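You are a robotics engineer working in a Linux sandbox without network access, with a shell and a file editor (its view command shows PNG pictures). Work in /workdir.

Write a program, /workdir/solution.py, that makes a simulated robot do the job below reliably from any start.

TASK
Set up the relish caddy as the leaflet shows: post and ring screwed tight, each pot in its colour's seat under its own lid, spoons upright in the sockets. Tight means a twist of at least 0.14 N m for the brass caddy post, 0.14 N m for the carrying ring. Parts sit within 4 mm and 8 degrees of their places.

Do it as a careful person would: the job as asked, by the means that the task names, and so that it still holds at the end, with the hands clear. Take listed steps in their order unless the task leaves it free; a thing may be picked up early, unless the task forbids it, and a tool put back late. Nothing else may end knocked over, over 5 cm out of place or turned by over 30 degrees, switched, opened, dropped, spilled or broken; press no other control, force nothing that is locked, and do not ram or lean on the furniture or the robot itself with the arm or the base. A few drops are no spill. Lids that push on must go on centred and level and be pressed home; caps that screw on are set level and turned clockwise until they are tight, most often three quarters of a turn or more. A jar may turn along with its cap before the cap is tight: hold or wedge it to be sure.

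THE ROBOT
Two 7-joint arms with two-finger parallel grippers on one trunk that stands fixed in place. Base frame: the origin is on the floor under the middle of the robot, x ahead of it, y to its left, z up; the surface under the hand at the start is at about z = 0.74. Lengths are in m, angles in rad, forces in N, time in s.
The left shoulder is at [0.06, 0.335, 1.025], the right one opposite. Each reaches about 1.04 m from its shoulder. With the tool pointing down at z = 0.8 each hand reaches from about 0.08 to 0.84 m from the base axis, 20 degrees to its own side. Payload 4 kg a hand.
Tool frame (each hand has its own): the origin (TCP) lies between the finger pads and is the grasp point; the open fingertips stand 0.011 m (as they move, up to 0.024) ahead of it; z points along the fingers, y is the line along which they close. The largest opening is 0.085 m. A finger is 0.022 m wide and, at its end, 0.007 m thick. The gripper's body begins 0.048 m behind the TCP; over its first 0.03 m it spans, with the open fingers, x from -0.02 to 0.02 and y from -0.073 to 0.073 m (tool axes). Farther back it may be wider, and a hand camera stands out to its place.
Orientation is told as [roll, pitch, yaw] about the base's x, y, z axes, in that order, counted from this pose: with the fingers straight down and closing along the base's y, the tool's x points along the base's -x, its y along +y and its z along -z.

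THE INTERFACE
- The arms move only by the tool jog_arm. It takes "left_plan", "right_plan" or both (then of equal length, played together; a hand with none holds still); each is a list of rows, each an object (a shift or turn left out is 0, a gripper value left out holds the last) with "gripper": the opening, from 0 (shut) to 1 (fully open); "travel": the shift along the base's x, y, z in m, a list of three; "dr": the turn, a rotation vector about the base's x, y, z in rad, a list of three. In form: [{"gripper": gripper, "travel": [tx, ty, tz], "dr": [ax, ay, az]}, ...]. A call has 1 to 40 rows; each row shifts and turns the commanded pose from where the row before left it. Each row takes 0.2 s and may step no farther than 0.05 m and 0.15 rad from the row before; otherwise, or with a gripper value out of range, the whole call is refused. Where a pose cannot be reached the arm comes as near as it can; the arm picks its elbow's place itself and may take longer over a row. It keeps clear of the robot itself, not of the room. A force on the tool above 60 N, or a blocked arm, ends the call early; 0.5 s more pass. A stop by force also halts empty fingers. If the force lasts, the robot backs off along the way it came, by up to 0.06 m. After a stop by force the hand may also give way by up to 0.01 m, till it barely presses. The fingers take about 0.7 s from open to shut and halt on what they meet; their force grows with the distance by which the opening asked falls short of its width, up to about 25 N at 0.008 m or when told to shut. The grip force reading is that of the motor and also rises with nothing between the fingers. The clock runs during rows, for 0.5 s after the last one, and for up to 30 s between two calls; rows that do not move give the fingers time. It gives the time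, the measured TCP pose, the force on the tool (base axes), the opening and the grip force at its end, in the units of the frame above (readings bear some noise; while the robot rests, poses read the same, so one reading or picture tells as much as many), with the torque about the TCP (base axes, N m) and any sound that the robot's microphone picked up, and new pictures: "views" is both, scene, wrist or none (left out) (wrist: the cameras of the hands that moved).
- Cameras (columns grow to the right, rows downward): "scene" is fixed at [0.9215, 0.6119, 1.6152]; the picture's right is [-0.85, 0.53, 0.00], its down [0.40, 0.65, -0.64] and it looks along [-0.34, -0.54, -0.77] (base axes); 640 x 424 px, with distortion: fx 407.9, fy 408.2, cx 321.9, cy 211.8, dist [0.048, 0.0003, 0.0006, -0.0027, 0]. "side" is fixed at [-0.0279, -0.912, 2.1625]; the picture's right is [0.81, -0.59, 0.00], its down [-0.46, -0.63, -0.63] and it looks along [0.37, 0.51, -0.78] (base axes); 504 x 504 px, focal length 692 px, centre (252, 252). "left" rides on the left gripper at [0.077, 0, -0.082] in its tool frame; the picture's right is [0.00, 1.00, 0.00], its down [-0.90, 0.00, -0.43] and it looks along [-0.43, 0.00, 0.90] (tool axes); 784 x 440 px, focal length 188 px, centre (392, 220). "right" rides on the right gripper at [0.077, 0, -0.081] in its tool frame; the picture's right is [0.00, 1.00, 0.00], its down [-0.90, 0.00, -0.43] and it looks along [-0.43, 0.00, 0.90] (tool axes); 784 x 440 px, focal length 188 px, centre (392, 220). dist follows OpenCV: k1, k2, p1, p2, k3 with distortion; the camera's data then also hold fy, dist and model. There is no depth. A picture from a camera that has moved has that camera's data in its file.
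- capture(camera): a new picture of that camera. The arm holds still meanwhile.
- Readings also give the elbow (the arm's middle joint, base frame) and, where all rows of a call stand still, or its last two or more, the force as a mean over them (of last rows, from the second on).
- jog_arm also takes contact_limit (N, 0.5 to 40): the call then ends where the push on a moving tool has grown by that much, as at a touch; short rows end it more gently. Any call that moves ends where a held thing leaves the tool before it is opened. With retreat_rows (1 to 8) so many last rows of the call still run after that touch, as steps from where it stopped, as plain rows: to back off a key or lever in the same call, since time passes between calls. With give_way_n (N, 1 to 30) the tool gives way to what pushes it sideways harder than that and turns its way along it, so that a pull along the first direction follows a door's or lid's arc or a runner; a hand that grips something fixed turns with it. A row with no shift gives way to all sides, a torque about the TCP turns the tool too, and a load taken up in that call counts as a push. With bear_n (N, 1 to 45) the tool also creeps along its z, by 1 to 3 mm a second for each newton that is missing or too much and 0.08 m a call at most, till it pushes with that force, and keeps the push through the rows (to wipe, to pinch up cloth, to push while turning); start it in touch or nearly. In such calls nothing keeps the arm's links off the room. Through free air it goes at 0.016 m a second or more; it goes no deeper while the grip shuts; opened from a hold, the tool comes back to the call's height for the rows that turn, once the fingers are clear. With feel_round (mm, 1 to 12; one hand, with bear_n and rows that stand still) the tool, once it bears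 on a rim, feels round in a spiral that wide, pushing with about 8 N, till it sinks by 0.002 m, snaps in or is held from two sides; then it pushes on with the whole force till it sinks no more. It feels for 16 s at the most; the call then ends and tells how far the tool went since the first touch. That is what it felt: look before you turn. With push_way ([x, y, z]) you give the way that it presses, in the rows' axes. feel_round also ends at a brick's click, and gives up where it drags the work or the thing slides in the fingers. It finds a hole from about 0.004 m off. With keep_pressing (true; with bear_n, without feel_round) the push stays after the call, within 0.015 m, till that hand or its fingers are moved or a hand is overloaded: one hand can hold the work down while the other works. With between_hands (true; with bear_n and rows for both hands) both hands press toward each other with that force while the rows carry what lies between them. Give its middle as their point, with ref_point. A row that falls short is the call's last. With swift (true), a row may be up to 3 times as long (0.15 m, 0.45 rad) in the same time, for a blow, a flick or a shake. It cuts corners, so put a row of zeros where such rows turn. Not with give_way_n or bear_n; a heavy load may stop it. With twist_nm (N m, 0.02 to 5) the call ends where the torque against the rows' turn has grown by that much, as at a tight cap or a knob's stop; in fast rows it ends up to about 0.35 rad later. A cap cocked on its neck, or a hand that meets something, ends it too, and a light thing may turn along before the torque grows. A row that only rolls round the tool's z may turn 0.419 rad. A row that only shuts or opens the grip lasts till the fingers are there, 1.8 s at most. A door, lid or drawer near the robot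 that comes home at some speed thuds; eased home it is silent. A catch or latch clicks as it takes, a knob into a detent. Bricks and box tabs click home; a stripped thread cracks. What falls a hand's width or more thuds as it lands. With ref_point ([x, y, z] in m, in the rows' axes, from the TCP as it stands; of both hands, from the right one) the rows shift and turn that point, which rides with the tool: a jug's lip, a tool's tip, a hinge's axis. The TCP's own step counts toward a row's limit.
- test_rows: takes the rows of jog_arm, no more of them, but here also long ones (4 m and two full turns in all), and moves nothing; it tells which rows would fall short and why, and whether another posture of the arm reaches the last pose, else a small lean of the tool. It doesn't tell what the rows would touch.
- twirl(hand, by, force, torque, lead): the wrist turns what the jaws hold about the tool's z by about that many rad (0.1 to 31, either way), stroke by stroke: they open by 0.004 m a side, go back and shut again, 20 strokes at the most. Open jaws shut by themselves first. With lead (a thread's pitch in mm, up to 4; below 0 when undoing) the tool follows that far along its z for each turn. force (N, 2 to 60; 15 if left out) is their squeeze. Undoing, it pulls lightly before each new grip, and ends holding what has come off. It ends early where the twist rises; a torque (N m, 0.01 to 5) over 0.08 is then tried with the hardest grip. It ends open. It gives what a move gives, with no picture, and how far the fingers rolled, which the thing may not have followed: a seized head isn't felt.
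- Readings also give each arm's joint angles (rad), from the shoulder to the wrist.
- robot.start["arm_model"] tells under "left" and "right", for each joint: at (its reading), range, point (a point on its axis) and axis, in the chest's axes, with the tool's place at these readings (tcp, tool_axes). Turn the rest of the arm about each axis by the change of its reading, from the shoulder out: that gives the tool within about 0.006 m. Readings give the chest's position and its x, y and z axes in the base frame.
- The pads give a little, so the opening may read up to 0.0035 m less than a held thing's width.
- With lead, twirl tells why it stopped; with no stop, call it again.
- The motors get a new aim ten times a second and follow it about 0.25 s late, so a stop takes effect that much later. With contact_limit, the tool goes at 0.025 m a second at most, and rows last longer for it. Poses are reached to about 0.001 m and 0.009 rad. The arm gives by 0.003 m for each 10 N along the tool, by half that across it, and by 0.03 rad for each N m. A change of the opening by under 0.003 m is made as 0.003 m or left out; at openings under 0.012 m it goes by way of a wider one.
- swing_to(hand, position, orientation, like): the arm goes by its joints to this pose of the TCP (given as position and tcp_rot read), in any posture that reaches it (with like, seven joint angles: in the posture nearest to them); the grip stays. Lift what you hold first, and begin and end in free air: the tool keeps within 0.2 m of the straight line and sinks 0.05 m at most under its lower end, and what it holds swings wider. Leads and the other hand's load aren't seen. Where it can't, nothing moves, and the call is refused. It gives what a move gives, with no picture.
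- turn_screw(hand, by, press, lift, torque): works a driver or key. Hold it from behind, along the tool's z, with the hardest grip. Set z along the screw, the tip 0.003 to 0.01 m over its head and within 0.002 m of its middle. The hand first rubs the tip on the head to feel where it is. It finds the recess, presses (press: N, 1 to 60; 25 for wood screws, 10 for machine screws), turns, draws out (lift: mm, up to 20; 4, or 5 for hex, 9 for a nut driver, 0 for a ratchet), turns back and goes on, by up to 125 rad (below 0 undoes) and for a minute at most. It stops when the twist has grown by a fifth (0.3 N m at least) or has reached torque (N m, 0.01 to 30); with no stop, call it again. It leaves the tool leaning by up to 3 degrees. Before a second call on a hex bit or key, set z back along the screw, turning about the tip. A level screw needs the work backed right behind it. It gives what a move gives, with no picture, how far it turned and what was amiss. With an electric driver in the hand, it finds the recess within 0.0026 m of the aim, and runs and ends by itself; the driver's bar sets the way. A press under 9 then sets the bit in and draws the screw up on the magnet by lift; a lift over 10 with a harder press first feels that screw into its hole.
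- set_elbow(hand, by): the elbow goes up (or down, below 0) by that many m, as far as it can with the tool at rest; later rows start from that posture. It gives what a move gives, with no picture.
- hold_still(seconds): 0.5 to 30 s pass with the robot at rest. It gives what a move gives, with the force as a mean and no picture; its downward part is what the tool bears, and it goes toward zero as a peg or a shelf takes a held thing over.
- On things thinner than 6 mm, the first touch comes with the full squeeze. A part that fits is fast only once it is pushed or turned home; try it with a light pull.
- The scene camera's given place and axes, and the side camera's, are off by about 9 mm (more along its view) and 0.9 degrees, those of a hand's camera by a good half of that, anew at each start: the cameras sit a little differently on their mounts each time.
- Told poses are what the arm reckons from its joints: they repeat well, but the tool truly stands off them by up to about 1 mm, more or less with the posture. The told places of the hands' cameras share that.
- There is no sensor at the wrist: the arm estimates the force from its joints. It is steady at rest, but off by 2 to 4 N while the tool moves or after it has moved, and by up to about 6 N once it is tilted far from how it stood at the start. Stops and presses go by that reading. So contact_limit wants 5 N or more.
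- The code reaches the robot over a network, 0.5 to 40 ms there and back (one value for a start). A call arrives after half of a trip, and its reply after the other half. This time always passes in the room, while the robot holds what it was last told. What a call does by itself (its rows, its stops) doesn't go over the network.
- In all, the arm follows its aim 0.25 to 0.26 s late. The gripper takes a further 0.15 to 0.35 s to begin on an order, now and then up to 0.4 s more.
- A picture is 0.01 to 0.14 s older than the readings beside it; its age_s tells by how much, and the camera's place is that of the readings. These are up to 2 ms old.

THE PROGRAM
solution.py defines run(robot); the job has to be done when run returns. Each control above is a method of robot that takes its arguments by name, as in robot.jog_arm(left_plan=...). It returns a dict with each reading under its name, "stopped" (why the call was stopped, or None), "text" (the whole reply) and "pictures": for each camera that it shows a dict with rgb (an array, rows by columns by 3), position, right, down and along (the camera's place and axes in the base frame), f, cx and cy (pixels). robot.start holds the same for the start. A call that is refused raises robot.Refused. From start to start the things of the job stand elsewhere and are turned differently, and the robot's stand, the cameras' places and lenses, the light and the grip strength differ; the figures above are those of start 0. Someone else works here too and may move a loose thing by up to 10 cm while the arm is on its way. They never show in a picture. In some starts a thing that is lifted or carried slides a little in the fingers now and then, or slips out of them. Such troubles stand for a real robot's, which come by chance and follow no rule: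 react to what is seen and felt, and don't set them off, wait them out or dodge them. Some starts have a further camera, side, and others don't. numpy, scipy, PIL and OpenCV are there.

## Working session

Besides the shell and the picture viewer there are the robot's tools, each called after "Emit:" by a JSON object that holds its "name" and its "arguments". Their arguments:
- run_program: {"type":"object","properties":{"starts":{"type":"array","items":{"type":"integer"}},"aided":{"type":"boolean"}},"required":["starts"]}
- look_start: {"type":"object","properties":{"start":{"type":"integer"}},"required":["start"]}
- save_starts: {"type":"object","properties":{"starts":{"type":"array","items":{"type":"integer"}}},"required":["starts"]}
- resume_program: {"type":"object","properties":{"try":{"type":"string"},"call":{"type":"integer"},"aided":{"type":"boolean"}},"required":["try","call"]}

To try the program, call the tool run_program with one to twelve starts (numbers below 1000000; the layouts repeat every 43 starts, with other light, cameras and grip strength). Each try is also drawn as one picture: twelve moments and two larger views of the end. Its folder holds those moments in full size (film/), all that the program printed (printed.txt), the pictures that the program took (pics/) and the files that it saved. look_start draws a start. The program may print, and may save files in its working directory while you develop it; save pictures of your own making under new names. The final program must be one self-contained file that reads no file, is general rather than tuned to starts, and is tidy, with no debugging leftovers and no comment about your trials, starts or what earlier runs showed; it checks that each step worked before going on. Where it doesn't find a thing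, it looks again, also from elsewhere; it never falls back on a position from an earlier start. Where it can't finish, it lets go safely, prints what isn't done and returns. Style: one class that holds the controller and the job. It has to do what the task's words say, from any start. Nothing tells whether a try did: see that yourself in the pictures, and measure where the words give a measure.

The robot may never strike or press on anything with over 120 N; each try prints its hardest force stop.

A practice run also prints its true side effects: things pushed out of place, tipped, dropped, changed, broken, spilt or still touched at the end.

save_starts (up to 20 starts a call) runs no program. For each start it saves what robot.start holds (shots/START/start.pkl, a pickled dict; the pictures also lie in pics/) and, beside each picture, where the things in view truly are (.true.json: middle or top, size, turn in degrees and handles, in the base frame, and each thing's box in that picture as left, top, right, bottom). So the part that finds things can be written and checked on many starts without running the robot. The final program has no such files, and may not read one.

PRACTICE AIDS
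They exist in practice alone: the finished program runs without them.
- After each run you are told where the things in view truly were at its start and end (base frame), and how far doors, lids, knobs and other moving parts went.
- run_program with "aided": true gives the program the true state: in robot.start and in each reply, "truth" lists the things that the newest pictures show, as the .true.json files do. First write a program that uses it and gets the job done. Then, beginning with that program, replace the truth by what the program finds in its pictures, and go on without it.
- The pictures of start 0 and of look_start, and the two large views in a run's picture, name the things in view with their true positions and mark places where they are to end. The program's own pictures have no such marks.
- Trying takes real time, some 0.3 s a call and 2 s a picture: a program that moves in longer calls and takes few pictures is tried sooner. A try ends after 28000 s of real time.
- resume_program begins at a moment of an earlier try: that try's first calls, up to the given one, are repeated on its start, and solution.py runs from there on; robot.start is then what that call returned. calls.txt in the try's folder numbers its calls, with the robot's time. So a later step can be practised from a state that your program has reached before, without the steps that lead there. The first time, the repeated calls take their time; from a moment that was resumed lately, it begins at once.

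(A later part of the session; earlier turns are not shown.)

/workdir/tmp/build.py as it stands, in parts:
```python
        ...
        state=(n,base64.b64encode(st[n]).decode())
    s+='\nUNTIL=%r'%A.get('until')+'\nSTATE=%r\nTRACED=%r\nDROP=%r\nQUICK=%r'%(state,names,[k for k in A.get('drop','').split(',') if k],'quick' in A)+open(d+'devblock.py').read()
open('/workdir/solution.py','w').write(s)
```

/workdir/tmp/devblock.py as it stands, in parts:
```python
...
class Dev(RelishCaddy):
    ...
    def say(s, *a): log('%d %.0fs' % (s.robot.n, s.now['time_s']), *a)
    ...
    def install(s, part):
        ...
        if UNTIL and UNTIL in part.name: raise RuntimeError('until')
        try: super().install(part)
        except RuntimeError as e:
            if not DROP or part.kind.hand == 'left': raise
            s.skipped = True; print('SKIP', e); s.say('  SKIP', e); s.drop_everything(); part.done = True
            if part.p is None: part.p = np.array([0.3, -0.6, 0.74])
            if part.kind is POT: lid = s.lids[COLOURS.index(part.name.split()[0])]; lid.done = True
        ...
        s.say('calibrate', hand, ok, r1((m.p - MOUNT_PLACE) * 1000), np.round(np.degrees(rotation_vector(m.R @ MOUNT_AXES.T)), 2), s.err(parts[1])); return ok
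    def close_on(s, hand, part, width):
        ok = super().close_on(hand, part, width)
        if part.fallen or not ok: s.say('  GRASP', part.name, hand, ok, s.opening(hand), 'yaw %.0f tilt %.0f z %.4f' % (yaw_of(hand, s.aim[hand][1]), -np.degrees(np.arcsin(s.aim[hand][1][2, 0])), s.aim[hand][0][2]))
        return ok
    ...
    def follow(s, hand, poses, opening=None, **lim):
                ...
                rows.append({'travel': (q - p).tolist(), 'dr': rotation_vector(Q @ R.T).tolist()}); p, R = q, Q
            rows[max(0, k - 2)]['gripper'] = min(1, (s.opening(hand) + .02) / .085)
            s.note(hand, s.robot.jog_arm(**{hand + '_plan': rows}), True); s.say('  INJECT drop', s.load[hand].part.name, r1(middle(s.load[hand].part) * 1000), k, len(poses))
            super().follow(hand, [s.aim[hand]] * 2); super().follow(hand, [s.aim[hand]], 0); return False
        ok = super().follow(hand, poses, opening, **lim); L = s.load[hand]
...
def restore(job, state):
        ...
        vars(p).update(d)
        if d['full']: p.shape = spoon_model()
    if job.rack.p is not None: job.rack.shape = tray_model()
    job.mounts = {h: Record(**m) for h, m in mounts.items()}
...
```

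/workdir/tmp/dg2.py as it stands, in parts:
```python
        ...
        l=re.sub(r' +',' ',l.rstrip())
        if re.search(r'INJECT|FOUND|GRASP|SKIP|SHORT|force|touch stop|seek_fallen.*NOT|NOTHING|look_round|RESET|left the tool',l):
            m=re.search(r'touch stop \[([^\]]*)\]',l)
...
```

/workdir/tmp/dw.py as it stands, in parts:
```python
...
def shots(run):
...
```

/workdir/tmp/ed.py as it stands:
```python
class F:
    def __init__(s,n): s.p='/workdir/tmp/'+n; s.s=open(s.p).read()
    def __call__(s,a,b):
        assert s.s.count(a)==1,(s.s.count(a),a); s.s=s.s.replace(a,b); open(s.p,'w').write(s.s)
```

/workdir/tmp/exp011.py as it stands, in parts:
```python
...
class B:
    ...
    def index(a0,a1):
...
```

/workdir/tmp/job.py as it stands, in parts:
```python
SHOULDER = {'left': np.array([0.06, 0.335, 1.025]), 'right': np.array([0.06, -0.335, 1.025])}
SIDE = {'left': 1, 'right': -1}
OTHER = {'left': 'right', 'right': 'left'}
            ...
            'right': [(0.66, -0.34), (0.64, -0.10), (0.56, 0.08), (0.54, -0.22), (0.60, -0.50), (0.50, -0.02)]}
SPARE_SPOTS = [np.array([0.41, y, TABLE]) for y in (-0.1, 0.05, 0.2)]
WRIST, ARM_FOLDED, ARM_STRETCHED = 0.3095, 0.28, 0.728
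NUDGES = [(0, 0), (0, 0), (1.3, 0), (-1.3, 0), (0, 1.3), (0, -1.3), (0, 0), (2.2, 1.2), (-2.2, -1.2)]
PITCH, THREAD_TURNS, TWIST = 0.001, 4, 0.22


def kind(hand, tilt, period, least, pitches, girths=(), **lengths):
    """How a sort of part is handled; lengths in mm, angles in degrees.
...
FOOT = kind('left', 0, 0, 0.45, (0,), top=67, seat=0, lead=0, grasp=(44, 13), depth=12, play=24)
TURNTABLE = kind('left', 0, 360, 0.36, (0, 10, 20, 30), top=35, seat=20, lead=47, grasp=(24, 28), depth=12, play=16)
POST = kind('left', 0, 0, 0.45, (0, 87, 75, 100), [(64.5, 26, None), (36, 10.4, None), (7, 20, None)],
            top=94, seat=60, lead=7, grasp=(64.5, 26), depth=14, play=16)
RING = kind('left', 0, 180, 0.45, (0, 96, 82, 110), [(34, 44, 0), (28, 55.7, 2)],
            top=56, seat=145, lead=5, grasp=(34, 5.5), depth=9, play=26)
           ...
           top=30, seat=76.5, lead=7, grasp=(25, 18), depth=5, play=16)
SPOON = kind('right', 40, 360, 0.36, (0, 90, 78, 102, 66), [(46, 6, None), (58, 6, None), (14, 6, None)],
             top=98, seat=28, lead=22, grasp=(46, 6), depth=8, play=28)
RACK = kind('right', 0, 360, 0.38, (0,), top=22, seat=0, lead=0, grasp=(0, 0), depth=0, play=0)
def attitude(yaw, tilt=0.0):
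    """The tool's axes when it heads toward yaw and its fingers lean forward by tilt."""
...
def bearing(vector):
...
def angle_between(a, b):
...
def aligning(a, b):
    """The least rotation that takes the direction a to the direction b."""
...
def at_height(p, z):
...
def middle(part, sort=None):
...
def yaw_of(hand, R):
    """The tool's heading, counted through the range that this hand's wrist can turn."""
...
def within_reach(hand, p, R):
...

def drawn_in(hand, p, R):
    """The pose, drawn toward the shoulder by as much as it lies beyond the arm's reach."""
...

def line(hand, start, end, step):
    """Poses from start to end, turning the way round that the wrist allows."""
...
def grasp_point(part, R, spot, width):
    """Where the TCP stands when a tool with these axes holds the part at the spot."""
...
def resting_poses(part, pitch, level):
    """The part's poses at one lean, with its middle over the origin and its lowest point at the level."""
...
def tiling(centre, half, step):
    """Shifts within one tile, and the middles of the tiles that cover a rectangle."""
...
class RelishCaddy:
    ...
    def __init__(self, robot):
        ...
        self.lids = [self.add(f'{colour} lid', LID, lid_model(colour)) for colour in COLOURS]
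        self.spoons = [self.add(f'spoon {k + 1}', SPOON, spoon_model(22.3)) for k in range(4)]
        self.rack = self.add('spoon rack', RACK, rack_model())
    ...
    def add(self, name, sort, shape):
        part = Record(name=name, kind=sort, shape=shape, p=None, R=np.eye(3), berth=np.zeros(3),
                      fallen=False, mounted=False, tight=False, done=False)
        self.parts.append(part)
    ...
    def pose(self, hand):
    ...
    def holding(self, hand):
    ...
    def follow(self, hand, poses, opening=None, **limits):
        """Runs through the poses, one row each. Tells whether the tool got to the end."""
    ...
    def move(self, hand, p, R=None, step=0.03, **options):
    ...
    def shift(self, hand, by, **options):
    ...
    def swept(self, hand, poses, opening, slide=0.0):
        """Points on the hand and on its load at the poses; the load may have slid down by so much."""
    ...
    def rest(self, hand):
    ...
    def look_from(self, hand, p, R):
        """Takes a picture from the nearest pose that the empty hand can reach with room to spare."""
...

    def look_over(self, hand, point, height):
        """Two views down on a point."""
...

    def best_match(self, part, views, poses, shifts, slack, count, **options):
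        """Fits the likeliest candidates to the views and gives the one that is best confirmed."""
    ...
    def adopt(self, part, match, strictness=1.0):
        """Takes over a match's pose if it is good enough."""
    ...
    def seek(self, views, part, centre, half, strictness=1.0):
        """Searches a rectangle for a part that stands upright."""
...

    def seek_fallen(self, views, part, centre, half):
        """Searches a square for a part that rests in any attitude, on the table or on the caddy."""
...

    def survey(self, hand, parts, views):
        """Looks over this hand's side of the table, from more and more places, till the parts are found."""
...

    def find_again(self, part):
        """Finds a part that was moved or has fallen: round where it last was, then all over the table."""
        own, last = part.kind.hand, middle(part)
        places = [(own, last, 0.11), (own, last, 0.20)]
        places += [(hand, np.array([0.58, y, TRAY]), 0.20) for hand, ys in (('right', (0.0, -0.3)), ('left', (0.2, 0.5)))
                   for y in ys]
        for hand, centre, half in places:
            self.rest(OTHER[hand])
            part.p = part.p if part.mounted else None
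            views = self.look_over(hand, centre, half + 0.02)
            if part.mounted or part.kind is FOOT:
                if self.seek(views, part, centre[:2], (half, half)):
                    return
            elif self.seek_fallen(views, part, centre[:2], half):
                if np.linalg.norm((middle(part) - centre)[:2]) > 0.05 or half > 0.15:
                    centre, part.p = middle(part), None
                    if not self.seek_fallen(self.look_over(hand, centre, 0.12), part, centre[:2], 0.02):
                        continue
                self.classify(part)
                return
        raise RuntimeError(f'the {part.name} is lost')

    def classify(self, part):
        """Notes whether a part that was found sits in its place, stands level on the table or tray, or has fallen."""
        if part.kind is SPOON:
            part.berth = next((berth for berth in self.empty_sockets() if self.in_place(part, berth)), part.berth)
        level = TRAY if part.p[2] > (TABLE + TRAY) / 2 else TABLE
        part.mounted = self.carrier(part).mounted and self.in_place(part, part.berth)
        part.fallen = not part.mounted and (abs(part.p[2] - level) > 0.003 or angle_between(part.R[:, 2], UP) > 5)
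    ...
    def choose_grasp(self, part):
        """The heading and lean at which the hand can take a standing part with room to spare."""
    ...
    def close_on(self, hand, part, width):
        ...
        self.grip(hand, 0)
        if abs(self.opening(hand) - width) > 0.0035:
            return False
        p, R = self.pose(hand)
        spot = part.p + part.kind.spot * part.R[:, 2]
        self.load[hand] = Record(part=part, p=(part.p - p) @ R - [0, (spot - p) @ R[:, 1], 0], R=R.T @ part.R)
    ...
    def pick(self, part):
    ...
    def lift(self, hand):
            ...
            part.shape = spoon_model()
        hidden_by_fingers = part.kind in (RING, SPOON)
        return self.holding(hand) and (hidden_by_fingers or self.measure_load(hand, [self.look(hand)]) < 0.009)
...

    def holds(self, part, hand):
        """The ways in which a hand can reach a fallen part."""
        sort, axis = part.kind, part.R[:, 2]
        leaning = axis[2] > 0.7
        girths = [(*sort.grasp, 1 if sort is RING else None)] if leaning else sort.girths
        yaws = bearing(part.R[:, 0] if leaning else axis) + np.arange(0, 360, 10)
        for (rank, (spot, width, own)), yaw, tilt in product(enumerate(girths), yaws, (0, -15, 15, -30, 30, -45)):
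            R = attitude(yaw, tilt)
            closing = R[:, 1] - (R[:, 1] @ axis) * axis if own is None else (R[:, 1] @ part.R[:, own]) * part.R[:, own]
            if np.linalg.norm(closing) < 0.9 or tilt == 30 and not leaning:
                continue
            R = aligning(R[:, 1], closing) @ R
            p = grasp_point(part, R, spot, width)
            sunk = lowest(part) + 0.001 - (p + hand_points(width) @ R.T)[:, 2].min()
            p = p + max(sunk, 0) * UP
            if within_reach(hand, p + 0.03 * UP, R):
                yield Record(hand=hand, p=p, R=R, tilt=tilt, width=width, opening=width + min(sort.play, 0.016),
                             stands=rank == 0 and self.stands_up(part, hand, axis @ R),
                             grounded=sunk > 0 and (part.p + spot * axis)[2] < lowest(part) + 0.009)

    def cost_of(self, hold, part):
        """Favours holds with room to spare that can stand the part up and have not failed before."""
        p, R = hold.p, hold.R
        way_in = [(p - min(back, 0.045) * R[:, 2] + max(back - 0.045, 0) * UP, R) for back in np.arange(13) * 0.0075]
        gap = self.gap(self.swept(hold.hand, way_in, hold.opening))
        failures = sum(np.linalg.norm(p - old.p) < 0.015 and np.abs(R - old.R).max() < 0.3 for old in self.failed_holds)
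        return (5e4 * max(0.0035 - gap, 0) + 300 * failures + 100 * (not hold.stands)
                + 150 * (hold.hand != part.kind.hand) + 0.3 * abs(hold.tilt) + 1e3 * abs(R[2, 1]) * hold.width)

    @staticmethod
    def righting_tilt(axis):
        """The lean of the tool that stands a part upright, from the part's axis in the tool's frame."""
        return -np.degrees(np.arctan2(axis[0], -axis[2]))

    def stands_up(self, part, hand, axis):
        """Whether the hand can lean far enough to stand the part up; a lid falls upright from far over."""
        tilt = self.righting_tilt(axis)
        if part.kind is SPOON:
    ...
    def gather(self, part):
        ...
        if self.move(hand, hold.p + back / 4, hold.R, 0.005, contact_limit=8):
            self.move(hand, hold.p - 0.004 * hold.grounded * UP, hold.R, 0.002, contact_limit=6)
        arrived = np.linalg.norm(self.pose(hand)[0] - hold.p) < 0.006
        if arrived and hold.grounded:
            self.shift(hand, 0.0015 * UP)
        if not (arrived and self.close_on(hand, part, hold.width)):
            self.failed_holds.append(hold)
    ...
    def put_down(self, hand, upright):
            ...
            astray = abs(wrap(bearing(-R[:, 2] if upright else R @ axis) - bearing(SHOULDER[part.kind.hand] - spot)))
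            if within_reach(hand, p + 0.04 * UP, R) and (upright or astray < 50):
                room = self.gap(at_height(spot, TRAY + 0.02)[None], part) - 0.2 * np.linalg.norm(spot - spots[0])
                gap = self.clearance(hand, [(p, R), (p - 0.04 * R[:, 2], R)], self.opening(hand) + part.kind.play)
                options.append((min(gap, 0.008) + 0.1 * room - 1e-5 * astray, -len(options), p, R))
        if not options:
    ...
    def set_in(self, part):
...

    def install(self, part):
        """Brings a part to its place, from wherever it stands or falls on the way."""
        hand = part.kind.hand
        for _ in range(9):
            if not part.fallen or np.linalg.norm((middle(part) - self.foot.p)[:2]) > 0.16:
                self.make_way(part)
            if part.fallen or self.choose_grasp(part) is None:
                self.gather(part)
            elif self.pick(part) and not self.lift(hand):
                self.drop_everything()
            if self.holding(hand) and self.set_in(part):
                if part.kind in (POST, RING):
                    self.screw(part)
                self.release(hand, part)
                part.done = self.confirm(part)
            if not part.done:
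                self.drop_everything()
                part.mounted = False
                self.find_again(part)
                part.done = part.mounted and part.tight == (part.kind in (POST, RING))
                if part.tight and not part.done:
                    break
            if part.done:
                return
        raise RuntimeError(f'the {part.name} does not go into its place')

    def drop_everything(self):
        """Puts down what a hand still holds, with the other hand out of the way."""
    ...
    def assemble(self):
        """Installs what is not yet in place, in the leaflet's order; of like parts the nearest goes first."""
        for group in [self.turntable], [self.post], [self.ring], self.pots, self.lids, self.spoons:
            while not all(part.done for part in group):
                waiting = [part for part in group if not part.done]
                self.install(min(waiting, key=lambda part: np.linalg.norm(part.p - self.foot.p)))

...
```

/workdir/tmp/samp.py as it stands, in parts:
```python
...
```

```bash
cd /workdir/tmp; grep -h "lower stop\|lower free" ../runs/022*/log.txt | awk '{print $NF}' | sort -n | awk '{printf "%.4f\n",$1}' | uniq -c | tr '\n' ' '; python3 - <<'E'
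from ed import F
e=F('job.py')
e('''SPARE_SPOTS = [np.array([0.41, y, TABLE]) for y in (-0.1, 0.05, 0.2)]
''','''SPARE_SPOTS = [np.array([0.41, y, TABLE]) for y in (-0.1, 0.05, 0.2)]
SEARCH_SPOTS = [np.array([x, y, TRAY]) for x in (0.44, 0.63, 0.82) for y in (-0.45, -0.25, -0.05, 0.15, 0.35, 0.55)]
''')
e('''SPOON = kind('right', 40, 360, 0.36, (0, 90, 78, 102, 66), [(46, 6, None), (58, 6, None), (14, 6, None)],
''','''SPOON = kind('right', 40, 360, 0.36, (90, 101, 79, 111, 68), [(spot, 6, None) for spot in (46, 57, 35, 23, 11)],
''')
e('''                      fallen=False, mounted=False, tight=False, done=False)''','''                      fallen=False, mounted=False, tight=False, done=False, attempts=0)''')
s=e.s
a=s.index('    def look_over('); b=s.index('    def best_match(')
e(s[a:b],'''    def look_over(self, hand, point, height, beyond=False):
        """Two views down on a point, with the camera on the robot's side of the fingers or beyond them."""
        yaw = bearing(point - SHOULDER[hand]) + 15 * SIDE[hand]
        tilt = 20 * is_far(hand, point, height)
        R, ahead = (attitude(yaw + 180, -10), -0.05) if beyond else (attitude(yaw, tilt), 0.05 - 0.005 * tilt)
        return [self.look_from(hand, at_height(point, TRAY + height) + spin(yaw) @ [ahead, side, 0], R)
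                for side in (-0.055, 0.055)]

''')
e('''def drawn_in(hand, p, R):''','''def is_far(hand, point, height):
    """Whether the hand has to lean to get over a point at this height above the tray."""
    return not within_reach(hand, at_height(point, TRAY + height + 0.05), attitude(bearing(point - SHOULDER[hand])))


def drawn_in(hand, p, R):''')
s=e.s
a=s.index('    def seek_fallen('); b=s.index('    def survey(')
e(s[a:b],'''    def seek_in_holes(self, views, spoon):
        """Searches the rack and the empty sockets for a spoon."""
        places = [self.rack.p + 1e-3 * x * self.rack.R[:, 0] for x in RACK_HOLES]
        places += [self.place_of(spoon, berth) for berth in self.empty_sockets()]
        poses = [(place, spin(angle)) for place in places for angle in range(0, 180, 30)]
        spoon.shape = spoon_model(BURIED)
        match = self.best_match(spoon, views, poses, lattice(0.002, 0.001), [0.002, 0.002, 0, 0.04, 0.04, 0.2], 4)
        return match.score.merit > 0 and match.score.share > 0.5 and self.adopt(spoon, match, 1.3)

    def seek_fallen(self, views, part, centre, half):
        """Searches a square for a part that rests in any attitude: in its place, on the table or on other parts."""
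        sort, best = part.kind, Record(score=Record(merit=0.0))
        shifts, tiles = tiling(centre, (half, half), 0.003 if sort is TURNTABLE else 0.002)
        slack = [0.01, 0.01, 0.008, 0.2, 0.2, 0.2]
        rests = [(pitch, level) for count in (slice(3), slice(3, None))
                 for level in (0.742, 0.755, 0.768) for pitch in sort.pitches[count]]
        if sort is not SPOON:
            rests.insert(0, (0, TABLE + sort.seat))
        elif self.seek_in_holes(views, part):
            return True
        else:
            part.shape, slack = stray_spoon_model(), [0.01, 0.01, 0.005, 0.1, 0.1, 0.2]
        for pitch, level in rests:
            borne = [tile for tile in tiles if level < TRAY or self.gap(at_height(tile, level)[None]) < 0.045]
            poses = [(tile + p, R) for p, R in resting_poses(part, pitch, level) for tile in borne]
            match = self.best_match(part, views, poses, shifts, slack, 5, widths=(5, 4, 3, 2, 1.5, 1.5))
            if match.score.merit > best.score.merit and match.score.share > 0.5 and lowest(match) > TABLE - 0.008:
                best = match
            if best.score.merit > (0.48 if sort is SPOON else 0.68):
                break
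        return self.adopt(part, best, 0.8 if sort is SPOON else 1.0)

''')
e('spoon_model(22.3)','spoon_model(BURIED)')
e('''PITCH, THREAD_TURNS, TWIST = 0.001, 4, 0.22
''','''PITCH, THREAD_TURNS, TWIST = 0.001, 4, 0.22
BURIED = 22.3
''')
s=e.s
a=s.index('    def find_again('); b=s.index('    def classify(')
e(s[a:b],'''    def find_again(self, part):
        """Finds a part that was moved or has fallen: round where it last was, then farther and farther off."""
        last = middle(part)
        places = [(part.kind.hand, last, half) for half in ((0.13,) if part.kind is SPOON else (0.11, 0.20))]
        places += [('left' if spot[1] > 0.1 else 'right', spot, 0.13)
                   for spot in sorted(SEARCH_SPOTS, key=lambda spot: np.linalg.norm(spot - last))]
        for hand, centre, half in places:
            self.rest(OTHER[hand])
            part.p = part.p if part.mounted else None
            height = 0.22 if half > 0.15 else 0.13
            views = self.look_over(hand, centre, height, centre[0] > 0.68 and is_far(hand, centre, height))
            if part.mounted or part.kind is FOOT:
                if self.seek(views, part, centre[:2], (half, half)):
                    return
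            elif self.seek_fallen(views, part, centre[:2], half):
                plain = part.kind is not SPOON and half < 0.15 and np.linalg.norm((middle(part) - centre)[:2]) < 0.05
                if plain or self.look_closer(hand, part):
                    self.classify(part)
                    return
        raise RuntimeError(f'the {part.name} is lost')

    def look_closer(self, hand, part):
        """Checks a find from right above it, with the camera on either side."""
        centre, part.p = middle(part), None
        views = self.look_over(hand, centre, 0.12, True) + self.look_over(hand, centre, 0.12)
        return self.seek_fallen(views, part, centre[:2], 0.02)

''')
e('''        if abs(self.opening(hand) - width) > 0.0035:
            return False
        p, R = self.pose(hand)
''','''        if abs(self.opening(hand) - width) > min(0.0035, 0.33 * width):
            return False
        if part.kind is SPOON:
            part.shape = spoon_model()
        p, R = self.pose(hand)
''')
e('''        if part.kind is SPOON:
            part.shape = spoon_model()
        hidden_by''','''        hidden_by''')
s=e.s
a=s.index('    def holds('); b=s.index('    @staticmethod\n    def righting_tilt')
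e(s[a:b],'''    def holds(self, part, hand):
        """The ways in which a hand can reach a fallen part. A spoon may be pinched askew: it swings into line."""
        sort, axis, floor = part.kind, part.R[:, 2], max(lowest(part), TABLE)
        leaning = axis[2] > 0.7
        girths = [(*sort.grasp, 1 if sort is RING else None)] if leaning else sort.girths
        yaws = bearing(part.R[:, 0] if leaning else axis) + np.arange(0, 360, 10)
        for (rank, (spot, width, own)), yaw, tilt in product(enumerate(girths), yaws, (0, -15, 15, -30, 30, -45)):
            R = attitude(yaw, tilt)
            closing = R[:, 1] - (R[:, 1] @ axis) * axis if own is None else (R[:, 1] @ part.R[:, own]) * part.R[:, own]
            skew = angle_between(R[:, 1], closing)
            if np.linalg.norm(closing) < (0.75 if sort is SPOON else 0.9) or tilt == 30 and not leaning:
                continue
            if sort is not SPOON:
                R, skew = aligning(R[:, 1], closing) @ R, 0
            p = grasp_point(part, R, spot, width)
            sunk = floor + 0.001 - (p + hand_points(width) @ R.T)[:, 2].min()
            p, centre = p + max(sunk, 0) * UP, part.p + spot * axis
            if within_reach(hand, p + 0.03 * UP, R):
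                swing = aligning(closing, R[:, 1])
                yield Record(hand=hand, p=p, R=R, tilt=tilt, skew=skew, width=width, centre=centre,
                             held=Record(p=centre + swing @ (part.p - centre), R=swing @ part.R),
                             opening=width + (0.010 + 0.0003 * skew if sort is SPOON else min(sort.play, 0.016)),
                             stands=rank == 0 and self.stands_up(part, hand, swing @ axis @ R),
                             grounded=sunk > -0.003 and centre[2] < floor + 0.012)

    def cost_of(self, hold, part):
        """Favours square holds with room to spare that can stand the part up and have not failed before."""
        p, R = hold.p, hold.R
        way_in = [(p - min(back, 0.045) * R[:, 2] + max(back - 0.045, 0) * UP, R) for back in np.arange(13) * 0.0075]
        gap = self.gap(self.swept(hold.hand, way_in, hold.opening), part if part.kind is SPOON else None)
        swung = self.gap(hold.held.p + part.shape.skin @ hold.held.R.T, part) if hold.skew > 5 else 0
        failures = sum(np.linalg.norm(p - old.p) < 0.015 and np.abs(R - old.R).max() < 0.3 for old in self.failed_holds)
        return (5e4 * max(0.0035 - gap, 0) + 300 * failures + 100 * (not hold.stands) + 50 * (swung < 0)
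                + 150 * (hold.hand != part.kind.hand) + 0.3 * abs(hold.tilt) + 0.1 * hold.skew ** 2
                + 1e3 * abs(R[2, 1]) * hold.width + 300 * np.linalg.norm(hold.centre - middle(part)))

''')
e('''            self.move(hand, hold.p - 0.004 * hold.grounded * UP, hold.R, 0.002, contact_limit=6)
        arrived = np.linalg.norm(self.pose(hand)[0] - hold.p) < 0.006
        if arrived and hold.grounded:
            self.shift(hand, 0.0015 * UP)
''','''            if self.move(hand, hold.p, hold.R, 0.002, contact_limit=6) and hold.grounded:
                self.shift(hand, -0.008 * UP, step=0.002, contact_limit=6)
        error = self.pose(hand)[0] - hold.p
        arrived = np.linalg.norm(error[:2]) < 0.006 and error[2] < 0.005
        if arrived and hold.grounded:
            self.shift(hand, 0.0007 * UP)
        part.p, part.R = hold.held.p, hold.held.R
''')
e('''(upright or astray < 50)''','''(upright or astray < 100)''')
e('''1e-5 * astray, -len''','''(1e-5 if upright else 1e-4) * astray, -len''')
s=e.s
a=s.index('    def install('); b=s.index('    def drop_everything(')
e(s[a:b],'''    def install(self, part):
        """Tries to bring a part to its place, and finds out where it is if it doesn't get there."""
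        hand = part.kind.hand
        part.attempts += 1
        if part.attempts > 10 or part.tight:
            raise RuntimeError(f'the {part.name} does not go into its place')
        if not part.fallen or np.linalg.norm((middle(part) - self.foot.p)[:2]) > 0.16:
            self.make_way(part)
        if part.fallen or self.choose_grasp(part) is None:
            self.gather(part)
        elif self.pick(part) and not self.lift(hand):
            self.drop_everything()
        if self.holding(hand) and self.set_in(part):
            if part.kind in (POST, RING):
                self.screw(part)
            self.release(hand, part)
            part.done = self.confirm(part)
        if not part.done:
            self.drop_everything()
            part.mounted = False
            self.find_again(part)
            part.done = part.mounted and part.tight == (part.kind in (POST, RING))

''')
e('''        """Installs what is not yet in place, in the leaflet's order; of like parts the nearest goes first."""
''','''        """Installs what is not yet in place, in the leaflet's order: the nearest first, but fallen spoons last."""
''')
e('''                self.install(min(waiting, key=lambda part: np.linalg.norm(part.p - self.foot.p)))''','''                self.install(min(waiting, key=lambda part: (part.kind is SPOON and part.fallen,
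                                                            np.linalg.norm(part.p - self.foot.p))))''')
d=F('devblock.py')
d('''        try: super().install(part)
        except RuntimeError as e:
            if not DROP or part.kind.hand == 'left': raise
''','''        try: super().install(part)
        except RuntimeError as e:
            if not DROP or part.kind.hand == 'left': raise
            part.mounted = False
''')
d('''        if d['full']: p.shape = spoon_model()''','''        if d['full']: p.shape = spoon_model()
        p.attempts = 0''')
d('''rows[max(0, k - 2)]['gripper'] = min(1, (s.opening(hand) + .02) / .085)''','''rows[max(0, k - 2)]['gripper'] = min(1, (s.opening(hand) + rnd.choice([.005, .02])) / .085)''')
d('''super().follow(hand, [s.aim[hand]] * 2); super().follow(hand, [s.aim[hand]], 0); return False''','''super().follow(hand, [s.aim[hand]] * 6); super().follow(hand, [s.aim[hand]], 0); return False''')
d('''    def close_on(s, hand''','''    def cost_of(s, hold, part):
        c = super().cost_of(hold, part); best = s.__dict__.get('best')
        if best is None or best[0] != s.robot.n or c < best[1]: s.best = s.robot.n, c, hold
        return c
    def close_on(s, hand''')
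d('''        if part.fallen or not ok: s.say('  GRASP', part.name, hand, ok, s.opening(hand), 'yaw''','''        if part.fallen: h = s.best[2]; s.say('  HOLD cost %.0f skew %.0f stands %s grounded %s spot %.0f' % (s.best[1], h.skew, h.stands, h.grounded, 1e3 * np.linalg.norm(h.centre - part.p)))
        if part.fallen or not ok: s.say('  GRASP', part.name, hand, ok, s.opening(hand), 'yaw''')
F('dg2.py')("INJECT|","INJECT|HOLD|")
F('dg2.py')("look_round|","")
E
python3 build.py; cat > t32.py <<'E'
from samp import *
last=None; lo,hi=map(int,sys.argv[1:3])
for i,(run,ns,lp,T) in enumerate(samples()):
    if not lo<=i<hi: continue
    if run!=last: S=shots(run); last=run
    job,vs=pair(S,ns[3]); part=[s for s in job.spoons if s.p is None][-1]; vs+=pair(S,ns[2])[1]; t0=time.time()
    for s in job.spoons: s.p=None
    ms=[]; ad=job.adopt; job.adopt=lambda p,m,*a:(ms.append(m.score.merit),ad(p,m,*a))[1]
    if not job.seek_fallen(vs,part,np.array(T['centre'][:2])+0.003,0.02): print(i,'none',np.round(ms,2)); continue
    part.berth=np.array([.084,0,0]); t1=time.time()
    H=[h for hand in SHOULDER for h in job.holds(part,hand)]; c=[job.cost_of(h,part) for h in H]
    if not H: print(i,'no hold'); continue
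    h=H[np.argmin(c)]
    print(i,np.round(ms,2),np.round((middle(part)-T['centre'])*1e3),T['centre'][:2],'bowl%.0f'%bearing(part.R[:,2]),'| n',len(H),'cost %.0f'%min(c),h.hand,'yaw%.0f tilt%.0f skew%.0f spot%.0f'%(yaw_of(h.hand,h.R),h.tilt,h.skew,1e3*np.linalg.norm(h.centre-part.p)),'stands'*bool(h.stands),'gr'*bool(h.grounded),'%.0fs %.0fs'%(t1-t0,time.time()-t1),flush=True)
E
(timeout 560 python3 t32.py 0 12 > o1.txt 2>&1 &  timeout 560 python3 t32.py 12 24 > o2.txt 2>&1; wait); cat o1.txt o2.txt
```

```text
      1 0.0054       1 0.0055       3 0.0056       1 0.0058      12 0.0059       7 0.0060       8 0.0061       1 0.0176       1 0.0177       8 0.0179      10 0.0180       4 0.0181       3 0.0255       1 0.0256       2 0.0257       1 0.0279       1 0.0280       4 0.0281       2 0.0495       1 0.0497       2 0.0499      15 0.0500       7 0.0501 0 [0.57] [-66. -31.  50.] [0.826, -0.199] bowl-174 | n 121 cost 7 right yaw-260 tilt15 skew4 spot46 stands  0s 1s
1 [0.56] [ -21. -200.   40.] [0.782, -0.09] bowl-149 | n 117 cost 6 right yaw-87 tilt15 skew3 spot46 stands  0s 1s
2 [0.5] [-71. -58.  41.] [0.831, -0.292] bowl-180 | n 113 cost 6 right yaw-98 tilt15 skew3 spot46 stands  0s 1s
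3 [0.24 0.51] [-4. 20. -7.] [0.826, -0.22] bowl-85 | n 65 cost 301 right yaw-105 tilt-45 skew20 spot46 stands gr 2s 1s
4 [0.52] [ -61. -114.   50.] [0.774, -0.134] bowl-174 | n 150 cost 6 right yaw-126 tilt15 skew2 spot46 stands  0s 1s
5 [0.45 0.43] [ 0. -0.  2.] [0.797, -0.261] bowl72 | n 116 cost 105 right yaw-108 tilt-15 skew0 spot46  gr 4s 1s
6 [0.46 0.45] [ 0.  0. -1.] [0.791, -0.3] bowl-21 | n 243 cost 104 right yaw-21 tilt0 skew0 spot35   4s 2s
7 [0.21 0.46] [-2. -0.  1.] [0.629, -0.045] bowl-8 | n 651 cost 132 right yaw-188 tilt-45 skew0 spot11  gr 4s 9s
8 [0.6] [ -68. -110.   41.] [0.832, -0.108] bowl-174 | n 118 cost 10 right yaw3 tilt30 skew0 spot46 stands  0s 1s
9 [0.54] [ -74. -122.   42.] [0.838, -0.096] bowl-170 | n 117 cost 10 right yaw11 tilt30 skew0 spot46 stands  0s 1s
10 [0.52] [ -43. -129.   34.] [0.807, -0.148] bowl-160 | n 117 cost 6 right yaw-89 tilt15 skew3 spot46 stands  0s 1s
11 [0.2  0.55] [0. 0. 2.] [0.851, -0.203] bowl-36 | n 108 cost 110 right yaw-216 tilt-30 skew0 spot46  gr 1s 1s
12 [0.53] [  39. -215.   46.] [0.673, -0.035] bowl-87 | n 150 cost 5 right yaw-86 tilt15 skew0 spot46 stands  0s 1s
13 [0.43 0.57] [-0. -0. -1.] [0.836, -0.178] bowl157 | n 108 cost 14 right yaw-203 tilt-45 skew0 spot46 stands gr 1s 1s
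14 [0.45 0.38] [-4. 20. -4.] [0.839, -0.203] bowl155 | n 108 cost 14 right yaw-205 tilt-45 skew0 spot46 stands gr 2s 1s
15 [0.33 0.49] [ 0. -1. -0.] [0.896, -0.243] bowl128 | n 33 cost 24 right yaw-222 tilt-45 skew10 spot46 stands gr 1s 1s
16 [0.54] [ -52. -135.   50.] [0.813, -0.055] bowl-170 | n 126 cost 10 right yaw8 tilt30 skew0 spot46 stands  0s 1s
17 [0.54] [   7. -245.   50.] [0.754, 0.056] bowl-140 | n 124 cost 6 right yaw-76 tilt15 skew2 spot46 stands  0s 1s
18 [0.48] [-88. -53.  43.] [0.848, -0.198] bowl164 | n 120 cost 6 right yaw-260 tilt15 skew2 spot46 stands  0s 1s
19 [0.28 0.55] [0. 0. 2.] [0.921, -0.312] bowl-177 | n 60 cost 14 right yaw-177 tilt-45 skew0 spot46 stands gr 1s 1s
20 [0.49] [  52. -211.   50.] [0.662, 0.073] bowl-155 | n 159 cost 6 right yaw-87 tilt15 skew2 spot46 stands  0s 2s
21 [0.61] [ 144. -309.   50.] [0.569, 0.052] bowl19 | n 149 cost 5 right yaw21 tilt15 skew0 spot46 stands  0s 1s
22 [0.42 0.48] [ 1.  0. -1.] [0.881, -0.266] bowl111 | n 25 cost 54 right yaw-229 tilt-45 skew20 spot46 stands gr 1s 1s
23 [0.29 0.37] [ 0. -0.  2.] [0.785, -0.239] bowl-3 | n 246 cost 105 right yaw-3 tilt15 skew0 spot46  gr 5s 3s
```

```bash
cd /workdir; ls; ls tmp | head -100; wc -l tmp/job.py tmp/vis.py tmp/devblock.py solution.py
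```

```text
pics
runs
shots
solution.py
start0
tmp
a.png
b.png
base.py
build.py
c.png
cand0.pkl
cand12.pkl
clean.py
col.py
collect.py
d.png
devblock.py
dg2.py
dig.py
dv.py
dw.py
e1.py
e2.py
e3.py
e4.py
e5.py
e6.py
ed.py
exp011.py
f1.py
f2.py
f3.py
fitted.pkl
geo.py
job.py
job_v16.py
job_v17.py
job_v18.py
job_v20.py
models.py
o1.txt
o2.txt
p.pkl
samp.py
sheet.py
t1.py
t10.py
t11.py
t12.py
t13.py
t14.py
t15.py
t16.py
t17.py
t18.py
t19.py
t2.py
t20.py
t21.py
t22.py
t23.py
t24.py
t25.py
t26.py
t27.py
t28.py
t29.py
t3.py
t30.py
t31.py
t32.py
t4.py
t5.py
t6.py
t7.py
t8.py
t9.py
truth.py
vis.py
vis_v16.py
vis_v17.py
vis_v18.py
vis_v20.py
  1073 tmp/job.py
   494 tmp/vis.py
   136 tmp/devblock.py
  1569 solution.py
  3272 total
```

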